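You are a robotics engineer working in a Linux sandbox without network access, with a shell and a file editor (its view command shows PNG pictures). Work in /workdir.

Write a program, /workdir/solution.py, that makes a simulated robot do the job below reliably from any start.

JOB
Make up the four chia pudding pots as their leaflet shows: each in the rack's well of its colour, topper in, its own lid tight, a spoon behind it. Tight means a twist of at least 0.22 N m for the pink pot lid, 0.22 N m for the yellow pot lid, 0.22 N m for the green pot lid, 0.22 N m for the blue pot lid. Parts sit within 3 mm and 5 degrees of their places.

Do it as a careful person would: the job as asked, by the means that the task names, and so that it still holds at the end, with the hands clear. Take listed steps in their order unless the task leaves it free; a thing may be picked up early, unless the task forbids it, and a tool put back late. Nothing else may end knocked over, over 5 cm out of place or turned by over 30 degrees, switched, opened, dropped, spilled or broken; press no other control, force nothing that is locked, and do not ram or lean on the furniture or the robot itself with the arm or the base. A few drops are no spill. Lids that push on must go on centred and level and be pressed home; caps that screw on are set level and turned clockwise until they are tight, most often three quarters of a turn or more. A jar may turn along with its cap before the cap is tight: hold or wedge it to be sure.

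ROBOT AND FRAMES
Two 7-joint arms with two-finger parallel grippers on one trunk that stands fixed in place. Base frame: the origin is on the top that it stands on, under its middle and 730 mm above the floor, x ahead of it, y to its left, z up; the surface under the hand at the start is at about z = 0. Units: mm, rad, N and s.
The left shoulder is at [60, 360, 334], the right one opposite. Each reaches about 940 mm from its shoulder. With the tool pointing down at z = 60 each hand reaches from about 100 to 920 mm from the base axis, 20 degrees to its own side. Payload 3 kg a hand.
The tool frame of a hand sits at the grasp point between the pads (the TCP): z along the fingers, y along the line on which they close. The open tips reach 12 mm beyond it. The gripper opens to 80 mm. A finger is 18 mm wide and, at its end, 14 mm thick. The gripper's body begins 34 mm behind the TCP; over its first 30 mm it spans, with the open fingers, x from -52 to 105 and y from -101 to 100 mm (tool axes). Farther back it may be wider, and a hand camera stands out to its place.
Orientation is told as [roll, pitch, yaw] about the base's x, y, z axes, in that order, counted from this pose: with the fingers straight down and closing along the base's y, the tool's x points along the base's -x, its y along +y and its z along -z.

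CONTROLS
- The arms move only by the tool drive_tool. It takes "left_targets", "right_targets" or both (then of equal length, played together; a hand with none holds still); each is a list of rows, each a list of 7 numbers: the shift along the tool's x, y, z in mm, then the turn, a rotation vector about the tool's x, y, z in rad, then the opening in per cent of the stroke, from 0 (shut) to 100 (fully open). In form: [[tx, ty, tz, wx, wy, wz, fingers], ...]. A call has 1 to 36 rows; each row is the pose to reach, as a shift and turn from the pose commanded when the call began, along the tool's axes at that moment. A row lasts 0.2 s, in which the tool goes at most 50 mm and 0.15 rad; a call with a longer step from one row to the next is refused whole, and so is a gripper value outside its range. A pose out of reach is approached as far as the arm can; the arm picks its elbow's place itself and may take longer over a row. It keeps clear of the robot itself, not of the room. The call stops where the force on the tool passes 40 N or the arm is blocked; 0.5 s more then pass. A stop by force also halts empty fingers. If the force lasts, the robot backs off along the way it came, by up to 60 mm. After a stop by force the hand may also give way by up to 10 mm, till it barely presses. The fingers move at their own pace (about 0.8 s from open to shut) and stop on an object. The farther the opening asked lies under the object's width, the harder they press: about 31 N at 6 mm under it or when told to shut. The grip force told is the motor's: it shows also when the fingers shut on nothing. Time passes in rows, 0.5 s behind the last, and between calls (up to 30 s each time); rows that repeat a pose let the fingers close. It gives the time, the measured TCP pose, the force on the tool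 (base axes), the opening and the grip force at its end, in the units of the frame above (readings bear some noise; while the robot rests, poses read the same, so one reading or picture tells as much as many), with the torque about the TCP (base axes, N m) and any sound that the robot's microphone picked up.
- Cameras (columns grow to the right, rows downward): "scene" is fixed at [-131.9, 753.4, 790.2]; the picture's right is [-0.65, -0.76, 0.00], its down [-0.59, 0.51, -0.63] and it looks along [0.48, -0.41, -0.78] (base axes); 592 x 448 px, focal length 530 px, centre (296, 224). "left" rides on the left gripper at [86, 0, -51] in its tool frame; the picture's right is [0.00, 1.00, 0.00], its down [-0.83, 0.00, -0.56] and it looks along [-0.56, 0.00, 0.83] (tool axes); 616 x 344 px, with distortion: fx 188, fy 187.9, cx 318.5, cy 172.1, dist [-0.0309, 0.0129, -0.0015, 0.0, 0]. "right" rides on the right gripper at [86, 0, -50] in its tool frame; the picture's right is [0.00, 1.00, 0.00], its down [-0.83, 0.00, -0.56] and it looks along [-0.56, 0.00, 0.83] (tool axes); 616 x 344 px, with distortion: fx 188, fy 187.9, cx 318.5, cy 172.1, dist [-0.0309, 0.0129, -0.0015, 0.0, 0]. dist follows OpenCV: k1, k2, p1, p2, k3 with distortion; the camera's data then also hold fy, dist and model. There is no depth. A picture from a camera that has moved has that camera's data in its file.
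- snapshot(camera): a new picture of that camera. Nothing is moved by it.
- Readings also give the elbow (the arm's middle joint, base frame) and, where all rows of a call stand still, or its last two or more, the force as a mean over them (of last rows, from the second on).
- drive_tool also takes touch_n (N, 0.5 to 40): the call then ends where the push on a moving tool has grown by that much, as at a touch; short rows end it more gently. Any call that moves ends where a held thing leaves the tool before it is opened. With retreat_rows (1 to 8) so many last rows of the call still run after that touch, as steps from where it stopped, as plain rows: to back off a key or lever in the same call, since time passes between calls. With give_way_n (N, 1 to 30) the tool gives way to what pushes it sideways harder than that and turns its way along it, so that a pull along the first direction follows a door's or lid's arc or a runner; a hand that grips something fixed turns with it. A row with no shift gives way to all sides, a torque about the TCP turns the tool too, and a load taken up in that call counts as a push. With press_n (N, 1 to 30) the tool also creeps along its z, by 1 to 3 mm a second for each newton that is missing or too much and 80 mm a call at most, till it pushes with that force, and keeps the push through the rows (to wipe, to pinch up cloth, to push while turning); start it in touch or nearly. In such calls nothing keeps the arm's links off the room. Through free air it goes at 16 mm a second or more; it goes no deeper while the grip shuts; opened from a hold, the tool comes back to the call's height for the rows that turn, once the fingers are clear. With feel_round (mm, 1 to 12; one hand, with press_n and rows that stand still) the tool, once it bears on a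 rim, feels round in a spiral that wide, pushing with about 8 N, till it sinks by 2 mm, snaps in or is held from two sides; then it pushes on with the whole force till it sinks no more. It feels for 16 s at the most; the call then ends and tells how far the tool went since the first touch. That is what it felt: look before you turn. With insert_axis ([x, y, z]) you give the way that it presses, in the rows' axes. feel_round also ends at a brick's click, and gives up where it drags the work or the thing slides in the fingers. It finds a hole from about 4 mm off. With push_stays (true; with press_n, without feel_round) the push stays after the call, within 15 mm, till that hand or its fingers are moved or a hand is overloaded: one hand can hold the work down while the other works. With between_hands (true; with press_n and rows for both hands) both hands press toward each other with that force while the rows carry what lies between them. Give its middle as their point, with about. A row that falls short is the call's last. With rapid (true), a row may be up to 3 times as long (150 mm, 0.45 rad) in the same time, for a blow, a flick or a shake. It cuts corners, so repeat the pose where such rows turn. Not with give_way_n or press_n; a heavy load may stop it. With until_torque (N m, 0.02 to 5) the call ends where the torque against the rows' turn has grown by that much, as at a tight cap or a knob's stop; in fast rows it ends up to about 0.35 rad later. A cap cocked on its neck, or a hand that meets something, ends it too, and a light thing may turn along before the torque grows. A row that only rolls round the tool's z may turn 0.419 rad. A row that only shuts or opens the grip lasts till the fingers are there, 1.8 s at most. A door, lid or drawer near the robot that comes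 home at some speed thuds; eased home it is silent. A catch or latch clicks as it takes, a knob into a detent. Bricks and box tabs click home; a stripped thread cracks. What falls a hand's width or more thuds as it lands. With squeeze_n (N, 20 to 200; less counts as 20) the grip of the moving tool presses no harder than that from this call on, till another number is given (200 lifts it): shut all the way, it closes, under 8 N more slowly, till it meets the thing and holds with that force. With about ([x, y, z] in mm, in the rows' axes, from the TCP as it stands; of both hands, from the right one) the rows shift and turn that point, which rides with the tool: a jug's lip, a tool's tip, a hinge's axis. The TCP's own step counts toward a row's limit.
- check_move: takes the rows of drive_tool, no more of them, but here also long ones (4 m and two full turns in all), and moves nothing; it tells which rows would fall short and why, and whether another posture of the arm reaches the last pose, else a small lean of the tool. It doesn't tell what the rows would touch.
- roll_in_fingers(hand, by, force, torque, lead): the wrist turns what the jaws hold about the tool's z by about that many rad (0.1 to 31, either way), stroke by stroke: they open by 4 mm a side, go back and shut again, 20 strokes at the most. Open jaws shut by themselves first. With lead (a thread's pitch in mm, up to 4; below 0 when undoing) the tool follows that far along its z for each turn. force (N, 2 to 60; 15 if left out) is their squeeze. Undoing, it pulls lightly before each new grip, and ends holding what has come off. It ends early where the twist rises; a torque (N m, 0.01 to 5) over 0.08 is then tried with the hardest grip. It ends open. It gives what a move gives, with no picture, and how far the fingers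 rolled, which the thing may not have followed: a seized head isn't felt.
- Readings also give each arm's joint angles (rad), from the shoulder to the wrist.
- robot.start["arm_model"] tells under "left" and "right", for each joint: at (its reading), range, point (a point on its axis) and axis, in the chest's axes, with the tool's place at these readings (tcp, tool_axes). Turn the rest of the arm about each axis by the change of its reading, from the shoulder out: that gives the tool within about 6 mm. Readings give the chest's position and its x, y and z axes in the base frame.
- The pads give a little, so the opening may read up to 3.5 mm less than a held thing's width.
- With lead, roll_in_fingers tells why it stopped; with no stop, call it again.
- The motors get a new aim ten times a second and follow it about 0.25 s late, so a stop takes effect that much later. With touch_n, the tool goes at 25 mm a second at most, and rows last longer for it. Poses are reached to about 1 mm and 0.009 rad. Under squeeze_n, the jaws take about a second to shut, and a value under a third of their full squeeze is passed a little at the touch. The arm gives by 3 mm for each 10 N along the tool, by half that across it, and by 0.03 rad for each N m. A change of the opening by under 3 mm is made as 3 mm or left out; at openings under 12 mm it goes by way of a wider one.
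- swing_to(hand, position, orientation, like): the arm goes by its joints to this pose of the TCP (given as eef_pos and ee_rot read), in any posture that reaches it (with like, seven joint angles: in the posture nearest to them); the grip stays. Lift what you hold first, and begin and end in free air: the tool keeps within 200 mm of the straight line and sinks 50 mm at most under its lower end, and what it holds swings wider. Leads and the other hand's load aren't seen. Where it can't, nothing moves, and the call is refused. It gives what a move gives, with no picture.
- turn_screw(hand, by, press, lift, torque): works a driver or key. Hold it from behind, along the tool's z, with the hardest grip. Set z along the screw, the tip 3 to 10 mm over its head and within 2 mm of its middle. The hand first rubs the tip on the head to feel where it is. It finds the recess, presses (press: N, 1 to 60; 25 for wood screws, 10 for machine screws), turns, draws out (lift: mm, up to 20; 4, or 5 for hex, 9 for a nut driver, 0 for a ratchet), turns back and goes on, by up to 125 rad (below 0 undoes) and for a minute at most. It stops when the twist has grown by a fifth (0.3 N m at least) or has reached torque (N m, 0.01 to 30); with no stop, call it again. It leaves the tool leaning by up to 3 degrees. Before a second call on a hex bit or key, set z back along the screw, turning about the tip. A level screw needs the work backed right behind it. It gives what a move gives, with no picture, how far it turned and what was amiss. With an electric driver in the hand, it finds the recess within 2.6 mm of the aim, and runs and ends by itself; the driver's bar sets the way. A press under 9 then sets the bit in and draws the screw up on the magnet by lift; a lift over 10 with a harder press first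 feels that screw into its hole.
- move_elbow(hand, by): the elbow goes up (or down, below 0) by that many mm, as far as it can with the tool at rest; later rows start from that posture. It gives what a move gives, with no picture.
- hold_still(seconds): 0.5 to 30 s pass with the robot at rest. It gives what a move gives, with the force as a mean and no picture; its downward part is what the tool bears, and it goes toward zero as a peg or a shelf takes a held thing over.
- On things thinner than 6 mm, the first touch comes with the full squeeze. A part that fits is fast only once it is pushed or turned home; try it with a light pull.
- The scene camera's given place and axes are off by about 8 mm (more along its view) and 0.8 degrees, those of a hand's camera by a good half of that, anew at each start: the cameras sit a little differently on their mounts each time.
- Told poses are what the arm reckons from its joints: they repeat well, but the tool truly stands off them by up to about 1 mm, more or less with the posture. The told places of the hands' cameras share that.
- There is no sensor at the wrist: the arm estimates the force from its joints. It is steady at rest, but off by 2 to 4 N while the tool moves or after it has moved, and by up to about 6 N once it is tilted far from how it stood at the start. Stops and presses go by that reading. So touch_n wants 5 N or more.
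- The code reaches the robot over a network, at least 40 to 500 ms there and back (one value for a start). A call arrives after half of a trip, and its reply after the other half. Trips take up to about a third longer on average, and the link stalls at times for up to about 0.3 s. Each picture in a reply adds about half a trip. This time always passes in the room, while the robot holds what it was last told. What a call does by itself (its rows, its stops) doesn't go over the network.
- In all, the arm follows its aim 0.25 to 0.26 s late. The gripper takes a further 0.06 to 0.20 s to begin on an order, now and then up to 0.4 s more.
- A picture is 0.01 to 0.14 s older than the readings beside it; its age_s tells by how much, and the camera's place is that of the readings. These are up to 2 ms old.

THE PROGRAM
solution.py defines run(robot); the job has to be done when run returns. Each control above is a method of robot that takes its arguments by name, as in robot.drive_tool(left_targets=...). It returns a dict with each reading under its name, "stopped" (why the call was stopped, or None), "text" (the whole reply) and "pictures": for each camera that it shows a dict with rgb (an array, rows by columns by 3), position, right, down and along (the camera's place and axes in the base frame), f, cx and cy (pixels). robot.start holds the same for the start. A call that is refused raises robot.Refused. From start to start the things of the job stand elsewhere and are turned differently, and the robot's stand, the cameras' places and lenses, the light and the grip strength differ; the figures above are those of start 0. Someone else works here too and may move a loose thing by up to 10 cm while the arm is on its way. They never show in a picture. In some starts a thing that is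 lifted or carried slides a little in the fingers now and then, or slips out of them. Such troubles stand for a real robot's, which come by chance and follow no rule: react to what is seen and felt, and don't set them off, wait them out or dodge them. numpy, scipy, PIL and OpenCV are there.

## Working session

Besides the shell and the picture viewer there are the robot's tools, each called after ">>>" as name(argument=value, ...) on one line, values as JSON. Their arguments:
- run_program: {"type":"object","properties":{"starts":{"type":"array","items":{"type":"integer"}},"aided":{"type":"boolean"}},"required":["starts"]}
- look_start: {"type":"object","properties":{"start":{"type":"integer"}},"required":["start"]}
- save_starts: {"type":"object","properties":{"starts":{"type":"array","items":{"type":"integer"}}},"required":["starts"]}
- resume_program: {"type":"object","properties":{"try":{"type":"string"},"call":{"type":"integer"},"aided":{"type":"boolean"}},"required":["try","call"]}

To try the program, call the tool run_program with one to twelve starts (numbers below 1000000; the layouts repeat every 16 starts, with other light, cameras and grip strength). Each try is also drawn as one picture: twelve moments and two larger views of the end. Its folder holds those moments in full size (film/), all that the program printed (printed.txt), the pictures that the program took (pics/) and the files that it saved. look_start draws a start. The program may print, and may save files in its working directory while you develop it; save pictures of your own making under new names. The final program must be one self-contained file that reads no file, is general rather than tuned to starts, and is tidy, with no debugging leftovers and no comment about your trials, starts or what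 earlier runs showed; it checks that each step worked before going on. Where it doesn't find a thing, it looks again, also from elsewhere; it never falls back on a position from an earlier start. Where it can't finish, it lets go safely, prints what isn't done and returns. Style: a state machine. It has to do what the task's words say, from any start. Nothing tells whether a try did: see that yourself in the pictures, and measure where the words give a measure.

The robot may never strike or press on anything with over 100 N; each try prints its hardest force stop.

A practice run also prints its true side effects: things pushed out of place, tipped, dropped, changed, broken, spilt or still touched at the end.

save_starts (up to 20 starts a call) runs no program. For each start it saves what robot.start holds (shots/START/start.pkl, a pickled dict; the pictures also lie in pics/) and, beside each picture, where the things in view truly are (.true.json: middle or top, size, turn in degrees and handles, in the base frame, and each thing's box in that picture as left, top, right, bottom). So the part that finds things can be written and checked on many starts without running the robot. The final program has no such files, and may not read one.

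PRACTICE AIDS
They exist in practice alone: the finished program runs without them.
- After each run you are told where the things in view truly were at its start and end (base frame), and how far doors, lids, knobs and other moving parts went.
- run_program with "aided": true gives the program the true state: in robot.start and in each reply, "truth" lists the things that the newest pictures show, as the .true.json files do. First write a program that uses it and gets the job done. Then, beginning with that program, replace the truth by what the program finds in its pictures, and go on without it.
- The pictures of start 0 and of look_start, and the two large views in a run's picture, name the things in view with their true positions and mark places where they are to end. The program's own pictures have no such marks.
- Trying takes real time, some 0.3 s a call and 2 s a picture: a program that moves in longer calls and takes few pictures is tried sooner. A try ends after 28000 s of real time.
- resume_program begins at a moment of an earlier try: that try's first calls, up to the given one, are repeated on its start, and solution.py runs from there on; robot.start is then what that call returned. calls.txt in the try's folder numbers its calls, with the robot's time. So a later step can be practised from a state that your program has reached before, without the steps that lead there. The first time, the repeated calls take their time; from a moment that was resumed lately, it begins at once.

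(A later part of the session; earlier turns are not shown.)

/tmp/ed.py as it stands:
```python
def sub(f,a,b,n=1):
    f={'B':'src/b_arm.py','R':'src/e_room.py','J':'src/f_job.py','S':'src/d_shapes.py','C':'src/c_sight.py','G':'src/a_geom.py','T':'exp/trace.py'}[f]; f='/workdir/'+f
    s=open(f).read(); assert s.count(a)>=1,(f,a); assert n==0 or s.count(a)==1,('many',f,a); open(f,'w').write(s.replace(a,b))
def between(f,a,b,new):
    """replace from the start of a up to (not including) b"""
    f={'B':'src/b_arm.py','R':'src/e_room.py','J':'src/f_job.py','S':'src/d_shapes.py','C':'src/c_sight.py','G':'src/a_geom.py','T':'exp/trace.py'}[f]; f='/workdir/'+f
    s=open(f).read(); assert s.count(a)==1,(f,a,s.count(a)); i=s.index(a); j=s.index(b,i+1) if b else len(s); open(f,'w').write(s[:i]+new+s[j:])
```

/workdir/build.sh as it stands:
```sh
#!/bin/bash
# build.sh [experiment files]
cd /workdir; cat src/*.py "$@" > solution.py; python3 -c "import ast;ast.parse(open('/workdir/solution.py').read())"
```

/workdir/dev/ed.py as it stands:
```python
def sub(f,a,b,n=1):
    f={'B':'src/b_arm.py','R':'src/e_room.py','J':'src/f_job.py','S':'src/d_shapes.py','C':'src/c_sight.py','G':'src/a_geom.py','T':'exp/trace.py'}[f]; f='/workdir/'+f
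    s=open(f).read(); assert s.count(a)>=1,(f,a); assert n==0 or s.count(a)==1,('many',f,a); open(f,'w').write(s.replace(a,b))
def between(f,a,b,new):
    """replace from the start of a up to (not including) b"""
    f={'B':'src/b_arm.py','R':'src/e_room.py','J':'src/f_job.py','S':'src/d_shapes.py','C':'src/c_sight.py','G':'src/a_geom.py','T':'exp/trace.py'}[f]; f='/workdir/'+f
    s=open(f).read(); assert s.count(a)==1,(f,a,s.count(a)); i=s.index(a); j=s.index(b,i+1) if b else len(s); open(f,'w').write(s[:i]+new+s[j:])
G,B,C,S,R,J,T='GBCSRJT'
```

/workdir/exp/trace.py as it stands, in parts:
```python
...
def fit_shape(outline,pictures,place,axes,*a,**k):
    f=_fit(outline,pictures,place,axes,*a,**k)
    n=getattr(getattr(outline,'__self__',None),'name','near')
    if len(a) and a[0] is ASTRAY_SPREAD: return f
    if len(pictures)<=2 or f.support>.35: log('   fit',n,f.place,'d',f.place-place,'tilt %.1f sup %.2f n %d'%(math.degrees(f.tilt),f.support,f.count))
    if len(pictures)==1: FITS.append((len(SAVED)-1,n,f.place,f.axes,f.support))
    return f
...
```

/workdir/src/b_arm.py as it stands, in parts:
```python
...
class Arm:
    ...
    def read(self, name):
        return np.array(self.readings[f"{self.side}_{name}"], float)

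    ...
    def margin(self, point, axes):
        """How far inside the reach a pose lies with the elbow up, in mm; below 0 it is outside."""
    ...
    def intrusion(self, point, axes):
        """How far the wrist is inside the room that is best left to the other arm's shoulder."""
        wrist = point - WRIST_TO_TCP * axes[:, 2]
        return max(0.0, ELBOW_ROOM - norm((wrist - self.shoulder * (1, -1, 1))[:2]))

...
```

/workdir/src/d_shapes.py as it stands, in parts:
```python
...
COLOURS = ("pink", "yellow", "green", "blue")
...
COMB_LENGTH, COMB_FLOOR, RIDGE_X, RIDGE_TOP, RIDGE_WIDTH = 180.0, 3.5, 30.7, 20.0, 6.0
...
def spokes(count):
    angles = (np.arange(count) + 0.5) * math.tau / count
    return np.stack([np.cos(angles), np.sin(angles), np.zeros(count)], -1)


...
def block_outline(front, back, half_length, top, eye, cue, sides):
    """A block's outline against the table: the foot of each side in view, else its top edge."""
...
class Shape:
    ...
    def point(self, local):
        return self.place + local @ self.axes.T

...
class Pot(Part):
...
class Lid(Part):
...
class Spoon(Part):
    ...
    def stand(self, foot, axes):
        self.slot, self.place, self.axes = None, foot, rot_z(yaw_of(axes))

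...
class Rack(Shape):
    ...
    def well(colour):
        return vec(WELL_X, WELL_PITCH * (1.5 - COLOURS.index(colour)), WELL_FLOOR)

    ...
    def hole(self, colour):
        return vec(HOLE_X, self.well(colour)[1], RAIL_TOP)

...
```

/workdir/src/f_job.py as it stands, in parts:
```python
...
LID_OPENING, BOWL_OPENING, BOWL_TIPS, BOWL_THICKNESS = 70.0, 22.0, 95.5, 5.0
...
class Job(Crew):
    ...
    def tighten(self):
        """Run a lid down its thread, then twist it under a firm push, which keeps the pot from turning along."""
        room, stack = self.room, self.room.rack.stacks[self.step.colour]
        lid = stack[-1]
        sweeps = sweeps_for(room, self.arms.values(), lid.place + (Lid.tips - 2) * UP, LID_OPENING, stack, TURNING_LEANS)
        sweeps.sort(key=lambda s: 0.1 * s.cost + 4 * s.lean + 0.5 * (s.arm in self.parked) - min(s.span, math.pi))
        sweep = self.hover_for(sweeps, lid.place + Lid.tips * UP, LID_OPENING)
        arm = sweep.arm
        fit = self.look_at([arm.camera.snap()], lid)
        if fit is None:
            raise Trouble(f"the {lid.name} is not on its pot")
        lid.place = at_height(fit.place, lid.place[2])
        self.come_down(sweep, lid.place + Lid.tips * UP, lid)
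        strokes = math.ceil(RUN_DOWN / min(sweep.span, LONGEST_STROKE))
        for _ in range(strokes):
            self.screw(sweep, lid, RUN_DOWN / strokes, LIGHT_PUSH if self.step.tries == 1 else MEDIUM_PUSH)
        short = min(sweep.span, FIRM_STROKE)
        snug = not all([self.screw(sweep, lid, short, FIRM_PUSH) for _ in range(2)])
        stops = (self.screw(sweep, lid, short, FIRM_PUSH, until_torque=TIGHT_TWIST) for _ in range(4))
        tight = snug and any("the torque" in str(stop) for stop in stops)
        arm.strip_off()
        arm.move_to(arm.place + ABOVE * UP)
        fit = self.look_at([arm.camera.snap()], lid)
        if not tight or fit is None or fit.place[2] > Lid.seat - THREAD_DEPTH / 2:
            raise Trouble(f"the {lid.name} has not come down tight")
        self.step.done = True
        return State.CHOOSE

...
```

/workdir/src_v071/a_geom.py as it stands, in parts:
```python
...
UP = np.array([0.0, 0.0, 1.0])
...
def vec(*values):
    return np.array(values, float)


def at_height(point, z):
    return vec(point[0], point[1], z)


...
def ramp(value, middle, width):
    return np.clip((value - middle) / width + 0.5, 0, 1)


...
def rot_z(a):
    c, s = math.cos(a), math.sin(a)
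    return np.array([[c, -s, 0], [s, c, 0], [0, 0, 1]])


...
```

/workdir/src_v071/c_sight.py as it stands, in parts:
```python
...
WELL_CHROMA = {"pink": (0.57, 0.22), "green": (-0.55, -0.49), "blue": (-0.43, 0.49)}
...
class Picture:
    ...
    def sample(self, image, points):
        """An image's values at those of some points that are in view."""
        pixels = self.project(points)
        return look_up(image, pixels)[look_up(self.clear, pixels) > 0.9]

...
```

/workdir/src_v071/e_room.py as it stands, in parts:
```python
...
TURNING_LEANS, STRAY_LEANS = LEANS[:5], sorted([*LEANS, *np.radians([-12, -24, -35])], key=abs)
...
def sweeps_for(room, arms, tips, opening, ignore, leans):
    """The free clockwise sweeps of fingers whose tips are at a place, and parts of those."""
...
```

```bash
cd /workdir; cat src/e_room.py
```

```text
# ---------------------------------------------------------------------------------------------
# The room, and poses of the hand in it
# ---------------------------------------------------------------------------------------------

VOXEL, VOXEL_ORIGIN, VOXEL_COUNTS = 10.0, vec(-100, -700, 5), (95, 160, 40)
CLUTTER_TOP, OVERHANGS_FROM = 310.0, 650.0
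YAWS = np.radians(np.arange(0, 360, 10))
LEANS = np.radians([0, 8, 16, 24, 32, 40, 48, 55])
HEIGHTS = (130, 160, 190, 220, 250, 295, 340)
LANES = (None, 400, 330, 480)
LIFT, HOVER, ABOVE = 30.0, 65.0, 45.0
FULL_POT_TOP, AMPLE, EASY, TOO_AWKWARD = 100.0, 14.0, 25.0, 150.0
STEADY_LEAN = rad(50)  # beyond this a round part tends to swing in the fingers
SPOON_LEAN, SPOON_GRIP = rad(36), 59.0
TURNING_LEANS, STRAY_LEANS = LEANS[:5], sorted([*LEANS, *np.radians([-12, -24, -35])], key=abs)
MOST_LEAN, SHALLOW, PALM, TABLE_GAP = rad(70), 8.0, -33.0, 1.0


def box_points(*spans):
    """Points on the faces of a box, given by its spans along x, y and z."""
    ticks = [np.linspace(low, high, math.ceil((high - low) / 13) + 1) for low, high in spans]
    grid = np.stack(np.meshgrid(*ticks, indexing="ij"), -1)
    on_face = np.ones(grid.shape[:3], bool)
    on_face[1:-1, 1:-1, 1:-1] = False
    return grid[on_face]


HAND_BODY = np.vstack([box_points((-20, 20), (-101, 101), (-108, -35)), box_points((-26, 26), (-60, 60), (-108, -64)),
                       box_points((-52, -30), (-17, 17), (-82, -46)), box_points((20, 75), (-12, 12), (-100, -72)),
                       box_points((75, 113), (-15, 15), (-83, -50)),
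                       *(46 * spokes(16) + z * UP for z in range(-240, -114, 25))])
FINGER = np.array([(x, y, z) for x in (-10, 0, 10) for joint in FINGER_PARTS for y, z in joint + ((22, -14),)])


@lru_cache
def hand_points(opening):
    finger = FINGER + (0, opening / 2, 0)
    return np.vstack([HAND_BODY, finger, finger * (1, -1, 1)])


def tip_drop(lean):
    """How far the lowest corner of a fingertip lies under the TCP."""
    return 12 * math.cos(lean) + 9 * abs(math.sin(lean))


@dataclass
class Seat:
    """Where a part is to rest, how high over that it is brought, what it is put onto, and which way it is to lie."""
    place: np.ndarray
    rise: float = LIFT
    near: tuple = ()
    tilt: float = 0.0
    yaw: float = None


class Room:
    """What stands on the table: the robot's own bases, the things of the job, and other clutter."""

    def __init__(self, arms):
        self.rack, self.comb, self.parts, self.barred = Rack(), Comb(), [], []
        self.kit = [*(Lid(f"{colour} lid", colour) for colour in COLOURS),
                    *(Pot(f"{colour} pot", colour) for colour in COLOURS),
                    *(Topper(f"{TOPPING[colour]} topper", TOPPING[colour]) for colour in COLOURS)]
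        self.bases = [Block(np.zeros(3), 1000, 60)]
        for arm in arms:
            self.bases += [Block(at_height(arm.shoulder, 0), top, radius) for top, radius in ((155, 86), (400, 60))]
        self.clutter = VOXEL_ORIGIN[2] + VOXEL * np.indices(VOXEL_COUNTS)[2] - CLUTTER_TOP

    def blocks(self, ignore=()):
        shapes = (shape for shape in (self.rack, self.comb, *self.parts) if shape not in ignore)
        return self.bases + [block for shape in shapes for block in shape.blocks()]

    def seat_for(self, part, colour):
        near = self.rack.filling(type(part), colour)
        return Seat(self.rack.point(self.rack.seat(part, colour)), part.entry - part.seat + ABOVE, near)

    def later(self, part=None):
        """The room with four full pots in the rack, and without the parts that go in before a given one."""
        room = copy.copy(self)
        room.bases = self.bases + [Block(self.rack.point(self.rack.well(c)), FULL_POT_TOP, LID_RADIUS) for c in COLOURS]
        gone = {Pot: Pot, Topper: (Pot, Topper), Lid: Part}.get(type(part), ())
        room.parts = [other for other in self.parts if not isinstance(other, gone)]
        return room

    def bare_spots(self, arms):
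        """Places on the table, between things that stand on it and so not beyond its edge, the roomiest first."""
        known = np.array([thing.place[:2] for thing in (self.rack, self.comb, *self.parts, *self.bases)])
        spots = np.array(list(product(*(np.arange(low, high, 30) for low, high in zip(known.min(0), known.max(0))), [1])))
        spots = spots[Delaunay(known).find_simplex(spots[:, :2]) >= 0]
        room = [block.distance(spots) for block in self.blocks()] + [self.from_clutter(spots)]
        room += [np.linalg.norm((spots - arm.shoulder)[:, :2], axis=1) - 200 for arm in arms]
        room = np.min(room, axis=0)
        chosen = []
        for k in np.argsort(-room):
            if room[k] > LID_RADIUS + 15 and all(norm(spots[k] - other) > 50 for other in chosen):
                chosen.append(at_height(spots[k], 0))
        return chosen[:16]

    def carve(self, pictures):
        """Take as clutter the room that no picture sees through to the bare table.

        Over a bare spot all is taken to be free, except by the wall, from which things may jut out.
        """
        voxels = VOXEL_ORIGIN + VOXEL * np.moveaxis(np.indices(VOXEL_COUNTS), 0, -1)
        low = voxels[:, :, :int(CLUTTER_TOP / VOXEL)]
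        free = np.zeros(low.shape[:3], bool)
        for picture in pictures:
            for part in self.parts:
                picture.hide(part.point(part.body()))
            table = cv2.erode(picture.shade("brown") * picture.clear, np.ones((3, 3)))
            free |= look_up(table, picture.project(low)) > 0.5
        taken = np.zeros(VOXEL_COUNTS, bool)
        taken[:, :, :low.shape[2]] = np.logical_and.accumulate(~free, axis=2) | (~free & (low[..., 0] > OVERHANGS_FROM))
        taken[:, :, low.shape[2]:] = voxels[:, :, low.shape[2]:, 0] > OVERHANGS_FROM
        for block in self.blocks():
            taken[block.distance(voxels[:, :, 0]) < 25] = False
        outside, inside = ndimage.distance_transform_edt(~taken), ndimage.distance_transform_edt(taken)
        self.clutter = VOXEL * np.where(taken, 0.5 - inside, outside - 0.5)

    def from_clutter(self, points):
        cells = np.moveaxis((points - VOXEL_ORIGIN) / VOXEL, -1, 0)
        return ndimage.map_coordinates(self.clutter, cells, order=1, mode="nearest")

    def clearance(self, points, ignore=()):
        """The least distance from some points to what is known to stand about, if it is under the ample one."""
        points = points.reshape(-1, 3)
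        points = points[np.argsort(points[:, 2])]
        least, lows, highs = min(AMPLE, points[0, 2] + 8), np.minimum.accumulate(points), np.maximum.accumulate(points)
        for block in self.blocks(ignore):
            count = np.searchsorted(points[:, 2], block.top + AMPLE)
            reach = block.radius + math.hypot(*block.half) + AMPLE
            if count and all(lows[count - 1, k] - reach < block.place[k] < highs[count - 1, k] + reach for k in (0, 1)):
                least = min(least, block.distance(points[:count]).min())
        return least

    def bears(self, points, part):
        """Whether a part with these points on its surface rests on the table or on a known thing, and in none."""
        others, lowest = self.blocks([part]), points[:, 2].min()
        rests = lowest < 8 or any(block.distance(points).min() < 6 for block in others)
        return rests and lowest > -6 and all(block.distance(points.mean(0)) > 0 for block in others)

    def cost(self, arm, places, axes, opening, ignore=(), least_margin=2):
        """How awkward it is for a hand to pass through some places in one orientation."""
        margin = math.inf
        for place in places:
            margin = min(margin, arm.margin(place, axes))
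            if margin < least_margin:
                return math.inf
        cloud = np.array(places)[:, None] + hand_points(opening) @ axes.T
        free = self.clearance(cloud, ignore)
        if free < 1.5 or cloud[..., 2].min() < TABLE_GAP:
            return math.inf
        crowding = np.maximum(18 - self.from_clutter(cloud), 0)
        return (0.2 * max(0.0, 30 - margin) + 0.25 * (AMPLE - free) ** 2
                + 0.5 * crowding.max() + 2 * math.sqrt(crowding.sum() / 12) + 0.3 * arm.intrusion(places[0], axes))

    def route(self, arm, start, point, yaw, lean, load, lane):
        """The least height at which a hand and its load pass all in their way (or infinity), and the poses.

        Where the route begins or ends close to clutter, it only has to draw away from it.
        """
        body = hand_points(arm.opening)[::2]
        if load is not None:
            body = np.vstack([body, load.points()])
        things = [block for block in self.blocks([load and load.part]) if block.top < HEIGHTS[-1]]
        ends = np.array([place + body @ axes.T for place, axes in (start, (point, attitude(yaw, lean)))])
        room_at_ends = self.from_clutter(ends) - 2

        def passes(place, axes):
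            cloud = place + body @ axes.T
            wanted = (room_at_ends + 0.2 * np.linalg.norm((cloud - ends)[..., :2], axis=-1)).min(0)
            return ((self.from_clutter(cloud) > np.minimum(wanted, 12)).all()
                    and all(block.distance(cloud).min() > 20 for block in things))

        for height in HEIGHTS:
            up, across, down = arm.arc(start, point, yaw, lean, height, lane)
            if all(passes(*pose) for pose in across):
                return height, up + across + down
        return math.inf, up + across + down

    def way_to(self, arm, point, yaw, lean, load=None, before=(), after=()):
        """A route that the arm can follow between some poses before and after it, or None. Loads go low."""
        routes = [self.route(arm, before[-1] if before else arm.pose, point, yaw, lean, load, lane) for lane in LANES]
        routes.sort(key=lambda route: route[0] if load else route[0] == math.inf)
        return next((way for _, way in routes if arm.can_follow(before, way, after)), None)


@dataclass
class Load:
    """A part in a hand: its pose in the tool's axes, and its tilt toward the hand's yaw when it is put down."""
    part: Part
    place: np.ndarray
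    axes: np.ndarray
    tilt: float

    @property
    def lean(self):
        """The hand's lean at which the part can be put down."""
        return wrap(math.atan2(self.axes[0, 2], -self.axes[2, 2]) + self.tilt)

    def points(self):
        return self.place + self.part.body() @ self.axes.T

    def tool_pose(self, spot, yaw):
        axes = attitude(yaw, self.lean)
        return self.part.resting(spot, self.tilt, yaw)[0] - axes @ self.place, axes

    def can_be_let_go(self):
        """Whether it keeps off the palm, and points away to be handed over or meets the table before the hand."""
        point, axes = self.tool_pose(0 * UP, 0)
        lowest = point[2] + (hand_points(FULL_OPENING) @ axes[2]).min()
        suits = self.axes[2, 2] > 0.9 if self.part.upside_down else abs(self.lean) < MOST_LEAN and lowest > TABLE_GAP
        return suits and self.points()[:, 2].min() > PALM


@dataclass
class Grip:
    """A way to take a part. One that does not stand is taken at a hold on its axis, or a little over it."""
    cost: float
    arm: Arm
    part: Part
    yaw: float
    lean: float
    hold: float = None
    raised: float = 0.0
    tilt: float = 0.0

    @property
    def axes(self):
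        return attitude(self.yaw, self.lean)

    @property
    def opening(self):
        return min(self.part.width + 19, FULL_OPENING)

    def places(self):
        """The TCP's places on the way in: where it hovers, over the part, and round it."""
        point = self.part.point((self.hold or self.part.tips + tip_drop(self.lean)) * UP) + self.raised * UP
        return [point + LIFT * UP - HOVER * self.axes[:, 2], point + LIFT * UP, point]

    def load(self, pose=None):
        """The part as it lies in the hand, which is in the planned pose unless another is given."""
        tool_place, tool_axes = pose or (self.places()[-1], self.axes)
        place, axes = self.part.place, self.part.axes
        if self.part.astray:
            axes = rot_z(self.yaw) @ rot_y(math.atan2(axes[:, 2] @ heading(self.yaw), axes[2, 2]))
            place = self.part.point(self.hold * UP) - self.hold * axes[:, 2]
        return Load(self.part, tool_axes.T @ (place - tool_place), tool_axes.T @ axes, self.tilt)

    def lookout(self):
        """Where the hand waits to look: a leaning camera sees a standing pot's band only from the side."""
        aside = 90 if isinstance(self.part, Pot) and not self.hold and self.lean > 0 else 0
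        return self.places()[0] + aside * self.axes[:, 1]

    def likeness(self, point, axes):
        """From 0 to 1, how nearly the hand takes up the room that it does in another pose."""
        apart = 1 - np.abs((self.axes * axes).sum(0)[1:])
        return math.exp(-6 * apart.sum() - (norm(self.places()[-1] - point) / 40) ** 2)


def seat_yaws(room, arm, load, seat):
    """The costs of the yaws at which a load can be lowered to a seat, least first."""
    options = []
    for yaw in YAWS if seat.yaw is None else [seat.yaw + math.pi * (load.tilt < 0)]:
        point, axes = load.tool_pose(seat.place, yaw)
        places = [point + up * UP for up in (0, 20, seat.rise)]
        cost = room.cost(arm, places, axes, load.part.width + 12, [load.part, *seat.near])
        options.append((cost + abs(arm.swivel(point, yaw)), yaw))
    return sorted(option for option in options if option[0] < math.inf)


def leans_for(part):
    return [SPOON_LEAN] if isinstance(part, Spoon) else STRAY_LEANS if part.astray else LEANS


def ways_to_hold(arm, part, lean, tilt):
    """The grips at one lean that suit a part and let the hand put it down at a tilt."""
    if isinstance(part, Spoon):
        return [Grip(0, arm, part, yaw_of(part.axes, 2), lean, SPOON_GRIP, 1.2)]
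    if not part.astray:
        return [Grip(0, arm, part, yaw, lean) for yaw in YAWS]
    grips, slant = [], tilt_of(part.axes)
    holds = [part.height - hold if part.upside_down else hold for hold in part.holds]
    raises = [0.0, SHALLOW] if math.sin(slant) > 0.7 else [0.0]
    for turn, hold, raised, last_tilt in product(YAWS, holds, raises, {tilt, -tilt}):
        skew = abs(math.sin(slant) * math.sin(turn))
        if skew < 0.2:
            cost = 60 * skew + 3 * raised + 6 * holds.index(hold)
            grips.append(Grip(cost, arm, part, yaw_of(part.axes, 2) + turn, lean, hold, raised, last_tilt))
    return [grip for grip in grips if grip.load().can_be_let_go()]


def takes_for(room, arm, part, lean, tilt=0.0):
    """The grips at one lean by which a hand can take a part, best first."""
    grips, ignore = ways_to_hold(arm, part, lean, tilt), [part, room.comb] if isinstance(part, Spoon) else [part]
    for grip in grips:
        grip.cost += 20 * abs(lean) + 10 * (lean > STEADY_LEAN) + abs(arm.swivel(part.place, grip.yaw))
        grip.cost += room.cost(arm, [grip.lookout(), *grip.places()], grip.axes, grip.opening, ignore)
        grip.cost += 40 * sum(grip.likeness(*pose) for pose in room.barred)
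    most = TOO_AWKWARD if part.astray else math.inf
    return sorted((grip for grip in grips if grip.cost < most), key=lambda grip: grip.cost)


def grips_for(room, arms, part, seat):
    """The grips by which a part can be taken and then put on a seat, if there is one, best first."""
    grips = []
    for lean, arm in product(leans_for(part), arms):
        if len(grips) > 3 and 20 * abs(lean) > grips[3].cost:
            break
        seats, takes = [(0, None)], takes_for(room, arm, part, lean, seat.tilt if seat else 0.0)
        for grip in takes[:5] if part.astray else takes[:12:3]:
            if seat and (part.astray or grip is takes[0]):
                seats = seat_yaws(room, arm, grip.load(), seat)
            grips += [replace(grip, cost=grip.cost + cost) for cost, _ in seats[:1]]
        grips.sort(key=lambda grip: grip.cost)
    return grips


def effort(room, arms, part, tilt=0.0):
    """The cost of the best grip for a part, counting all easy grips alike."""
    least = math.inf
    for lean, arm in product(leans_for(part), arms):
        if least > EASY:
            least = min([least] + [grip.cost for grip in takes_for(room, arm, part, lean, tilt)])
    return max(least, EASY)


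def hemmed_in(room, arms, part):
    """Whether a part will be awkward to take when its turn comes, and more so than it is now."""
    then = effort(room.later(part), arms, part)
    return then > EASY and then > effort(room, arms, part) + 4


def spots_for(room, arms, part):
    """Seats on the bare table from which a part will be easy to take when its turn comes."""
    later, moved = room.later(part), copy.copy(part)
    for spot in room.later().bare_spots(arms):
        moved.rest_on(Seat(spot))
        if effort(later, arms, moved) <= EASY:
            yield Seat(spot)


def carrying_costs(room, arms, part, seats):
    """For some seats of one tilt, the least costs at which a part is brought there."""
    takes = [grip for lean, arm in product(leans_for(part), arms)
             for grip in takes_for(room, arm, part, lean, seats[0].tilt)[:4]] if seats else []
    for seat in seats:
        least = math.inf
        for grip in sorted(takes, key=lambda grip: grip.cost):
            if grip.cost < least - 5:
                least = min([least] + [grip.cost + cost for cost, _ in seat_yaws(room, grip.arm, grip.load(), seat)])
        if least < math.inf:
            yield least, seat


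def ways_to_stand(room, arms, stray):
    """Seats with their costs: where a part that lies on its side is stood up, or is laid to be stood up next."""
    rest, moved = copy.copy(room), copy.copy(stray)
    rest.parts = [part for part in room.parts if part is not stray]
    stands = list(islice(spots_for(rest, arms, stray), 8))
    ways = [(cost + 15 * (tilt > 0), seat) for tilt in (0.0, stray.settles)
            for cost, seat in carrying_costs(room, arms, stray, [replace(seat, tilt=tilt) for seat in stands])]
    if all(cost > 3 * EASY for cost, _ in ways):
        beds = [Seat(spot, tilt=math.pi / 2, yaw=yaw) for spot, yaw in product(rest.bare_spots(arms), YAWS[::3])]
        for cost, bed in carrying_costs(room, arms, stray, beds):
            moved.rest_on(bed)
            change = norm(moved.middle - stray.middle) + 80 * norm(moved.axes[:, 2] - stray.axes[:, 2])
            if change > 40 and rest.clearance(moved.point(moved.body())) > 5:
                ways.append((cost + effort(rest, arms, moved, moved.settles) + 40, bed))
    return [way for way in ways if way[0] < math.inf]


def remedies(room, arms, stray):
    """Moves, as (cost, part, seat), that help a part to stand again. Without a seat it goes to the other hand."""
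    ways = [(effort(room, arms, stray), None)] if stray.upside_down else ways_to_stand(room, arms, stray)
    moves = [(cost, stray, seat) for cost, seat in ways]
    for part in room.parts:
        gap = stray.blocks()[0].distance(part.place + UP) - part.radius
        if gap < 25 and not (part.astray or isinstance(part, Spoon) or part in room.rack.inside()):
            seats = list(islice(spots_for(room, arms, part), 3))
            moves += [(cost + gap + 120, part, seat) for cost, seat in carrying_costs(room, arms, part, seats)]
    return sorted(moves, key=lambda move: move[0])


@dataclass
class Sweep:
    """The yaws, from first to last, through which a hand can turn about a point's vertical."""
    cost: float
    arm: Arm
    lean: float
    first: float
    last: float

    @property
    def span(self):
        return abs(self.first - self.last)

    def point(self, tips):
        return tips + tip_drop(self.lean) * UP

    def poses(self, tips):
        return [(self.point(tips), attitude(yaw, self.lean)) for yaw in np.linspace(self.first, self.last, 9)]


def sweeps_for(room, arms, tips, opening, ignore, leans):
    """The free clockwise sweeps of fingers whose tips are at a place, and parts of those."""
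    sweeps = []
    for lean, arm in ((lean, arm) for lean in leans for arm in arms):
        yaws = arm.bearing(tips) + arm.outward * np.arange(*ROLL_RANGE, rad(5))
        places = [tips + (tip_drop(lean) + up) * UP for up in (0, 20, ABOVE)]
        costs = np.array([room.cost(arm, places, attitude(yaw, lean), opening, ignore, 6) for yaw in yaws])
        for run in ndimage.find_objects(ndimage.label(costs < 45)[0]):
            low, high = yaws[run].min(), yaws[run].max()
            sweeps += [Sweep(costs[run].mean(), arm, lean, high - (high - low) * early, low + (high - low) * late)
                       for early, late in ((0, 0), (0.15, 0.15), (0.5, 0), (0, 0.5), (0.35, 0.35))]
    return [sweep for sweep in sweeps if sweep.span > rad(25)]
```

```bash
cd /workdir; awk 'length>120{print FILENAME":"FNR": "$0}' src/*.py; grep -n "^#" src/c_sight.py src/d_shapes.py | grep -v -- "----" | cut -c1-170; grep -n "  # " src/c_sight.py src/d_shapes.py | cut -c1-170
```

```text
src/c_sight.py:128:             gate = ramp((level[:, here] - np.maximum(level[:, inner], level[:, outer])) / (level[:, here] + 10), 0.02, 0.08)
src/d_shapes.py:419:         edges = block_outline(RIDGE_WIDTH - RIDGE_X, RIDGE_X - RIDGE_WIDTH, COMB_LENGTH / 2, COMB_FLOOR, eye, "slate", "lr")
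src/d_shapes.py:423:                 edge = segment(vec(x, -COMB_LENGTH / 2, RIDGE_TOP), vec(x, COMB_LENGTH / 2, RIDGE_TOP), vec(-side, 0, 0), "white")
src/e_room.py:88:         spots = np.array(list(product(*(np.arange(low, high, 30) for low, high in zip(known.min(0), known.max(0))), [1])))
src/f_job.py:88:                 merit = min(arm.margin(point, axes), 25) - 0.1 * abs(along) - 6 * lean - 0.2 * arm.intrusion(point, axes)
src/f_job.py:99:         floors = [np.vstack([p.sample(p.chroma(), rack.point(rack.well(colour) + 8 * spokes(24))) for p in own]) - chroma
src/f_job.py:112:                 fits += [fit_shape(shape.outline, pictures, place, rot_z(turn) @ axes, shape.spread) for turn in shape.twins]
src/f_job.py:638:         sweeps = sweeps_for(room, self.arms.values(), lid.place + (Lid.tips - 2) * UP, LID_OPENING, stack, TURNING_LEANS)
src/f_job.py:696:             spoon.stand(rack.point(at_height(rack.hole(colour), Pot.seat)), rot_z(sweep.last - sweep.first) @ spoon.axes)
src/c_sight.py:2:# Pictures
src/c_sight.py:5:# Hue ranges (degrees) and least strengths of the colours, in the plane of log(R/G) and log(B/G).
src/c_sight.py:8:# Where the wells' floors lie in that plane. Unlike the rack's white, they do not wash out in bright light.
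src/c_sight.py:147:# Fitting shapes to pictures
src/d_shapes.py:2:# The things of the job. A shape's origin is the middle of its foot.
src/d_shapes.py:212:        cue = "rose" if self.kind == "pink" else self.kind  # the pudding's brown bleeds into the pink band
```

```bash
cd /workdir; sed -n 122,131p src/c_sight.py; sed -n 416,426p src/d_shapes.py
```

```text
            slope = np.maximum(-np.gradient(level, step, axis=1), 0)[:, here]
            gate = ramp(slope / (level.max(1, keepdims=True) + 10), 0.04, 0.04)
            gate *= look_up(self.shade("grey"), probes)[:, 2:-2 * side + 2] * 0.7 + 0.3
        elif cue == "ridge":
            level = colours.min(-1)
            slope = np.maximum(level[:, here] - (level[:, inner] + level[:, outer]) / 2, 0)
            gate = ramp((level[:, here] - np.maximum(level[:, inner], level[:, outer])) / (level[:, here] + 10), 0.02, 0.08)
            gate *= look_up(self.shade("grey"), probes)[:, here] * 0.7 + 0.3
        else:
            slope = np.linalg.norm(np.gradient(colours, step, axis=1), axis=-1)[:, here]
        return np.abs(np.abs(np.abs(y) - SPOON_PITCH) - SPOON_PITCH / 2) - HANDLE_RADIUS

    def outline(self, eye):
        edges = block_outline(RIDGE_WIDTH - RIDGE_X, RIDGE_X - RIDGE_WIDTH, COMB_LENGTH / 2, COMB_FLOOR, eye, "slate", "lr")
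        for middle in (-RIDGE_X, RIDGE_X):
            for side in (-1, 1):
                x = middle + side * RIDGE_WIDTH / 2
                edge = segment(vec(x, -COMB_LENGTH / 2, RIDGE_TOP), vec(x, COMB_LENGTH / 2, RIDGE_TOP), vec(-side, 0, 0), "white")
                edges.append(edge.where(self.from_handles(edge.points[:, 1]) > 5))
        return edges
```

```bash
cd /workdir; python3 - <<'E'
exec(open('/workdir/dev/ed.py').read())
sub(C,'''            gate = ramp((level[:, here] - np.maximum(level[:, inner], level[:, outer])) / (level[:, here] + 10), 0.02, 0.08)
''','''            rise = level[:, here] - np.maximum(level[:, inner], level[:, outer])
            gate = ramp(rise / (level[:, here] + 10), 0.02, 0.08)
''')
sub(S,'''        edges = block_outline(RIDGE_WIDTH - RIDGE_X, RIDGE_X - RIDGE_WIDTH, COMB_LENGTH / 2, COMB_FLOOR, eye, "slate", "lr")
''','''        half = COMB_LENGTH / 2
        edges = block_outline(RIDGE_WIDTH - RIDGE_X, RIDGE_X - RIDGE_WIDTH, half, COMB_FLOOR, eye, "slate", "lr")
''')
sub(S,'''vec(x, -COMB_LENGTH / 2, RIDGE_TOP), vec(x, COMB_LENGTH / 2, RIDGE_TOP)''','''vec(x, -half, RIDGE_TOP), vec(x, half, RIDGE_TOP)''')
sub(R,'''        spots = np.array(list(product(*(np.arange(low, high, 30) for low, high in zip(known.min(0), known.max(0))), [1])))
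''','''        xs, ys = (np.arange(low, high, 30) for low, high in zip(known.min(0), known.max(0)))
        spots = np.array(list(product(xs, ys, [1])))
''')
sub(J,'''                merit = min(arm.margin(point, axes), 25) - 0.1 * abs(along) - 6 * lean - 0.2 * arm.intrusion(point, axes)
                options.append((merit, tuple(point), yaw, lean))
''','''                cost = 0.1 * abs(along) + 6 * lean + 0.2 * arm.intrusion(point, axes)
                options.append((min(arm.margin(point, axes), 25) - cost, tuple(point), yaw, lean))
''')
sub(J,'''        floors = [np.vstack([p.sample(p.chroma(), rack.point(rack.well(colour) + 8 * spokes(24))) for p in own]) - chroma
                  for colour, chroma in WELL_CHROMA.items()]
''','''        rings = {colour: rack.point(rack.well(colour) + 8 * spokes(24)) for colour in COLOURS}
        floors = [np.vstack([picture.sample(picture.chroma(), rings[colour]) for picture in own]) - chroma
                  for colour, chroma in WELL_CHROMA.items()]
''')
sub(J,'''                fits += [fit_shape(shape.outline, pictures, place, rot_z(turn) @ axes, shape.spread) for turn in shape.twins]
''','''                fits += [fit_shape(shape.outline, pictures, place, rot_z(turn) @ axes, shape.spread)
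                         for turn in shape.twins]
''')
sub(J,'''        room, stack = self.room, self.room.rack.stacks[self.step.colour]
        lid = stack[-1]
        sweeps = sweeps_for(room, self.arms.values(), lid.place + (Lid.tips - 2) * UP, LID_OPENING, stack, TURNING_LEANS)
''','''        arms, stack = self.arms.values(), self.room.rack.stacks[self.step.colour]
        lid = stack[-1]
        sweeps = sweeps_for(self.room, arms, lid.place + (Lid.tips - 2) * UP, LID_OPENING, stack, TURNING_LEANS)
''')
sub(J,'''            spoon.stand(rack.point(at_height(rack.hole(colour), Pot.seat)), rot_z(sweep.last - sweep.first) @ spoon.axes)
''','''            turned = rot_z(sweep.last - sweep.first) @ spoon.axes
            spoon.stand(rack.point(at_height(rack.hole(colour), Pot.seat)), turned)
''')
E
grep -n "^WELL_CHROMA\|^COLOURS" -A1 src/*.py | cut -c1-170; awk 'length>120' src/*.py | wc -l; cp -r src src_v083; ./build.sh exp/trace.py
```

```text
src/c_sight.py:9:WELL_CHROMA = {"pink": (0.57, 0.22), "green": (-0.55, -0.49), "blue": (-0.43, 0.49)}
src/c_sight.py-10-
--
src/d_shapes.py:5:COLOURS = ("pink", "yellow", "green", "blue")
src/d_shapes.py-6-TOPPING = {"pink": "strawberry", "yellow": "granola", "green": "strawberry", "blue": "granola"}
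0
```

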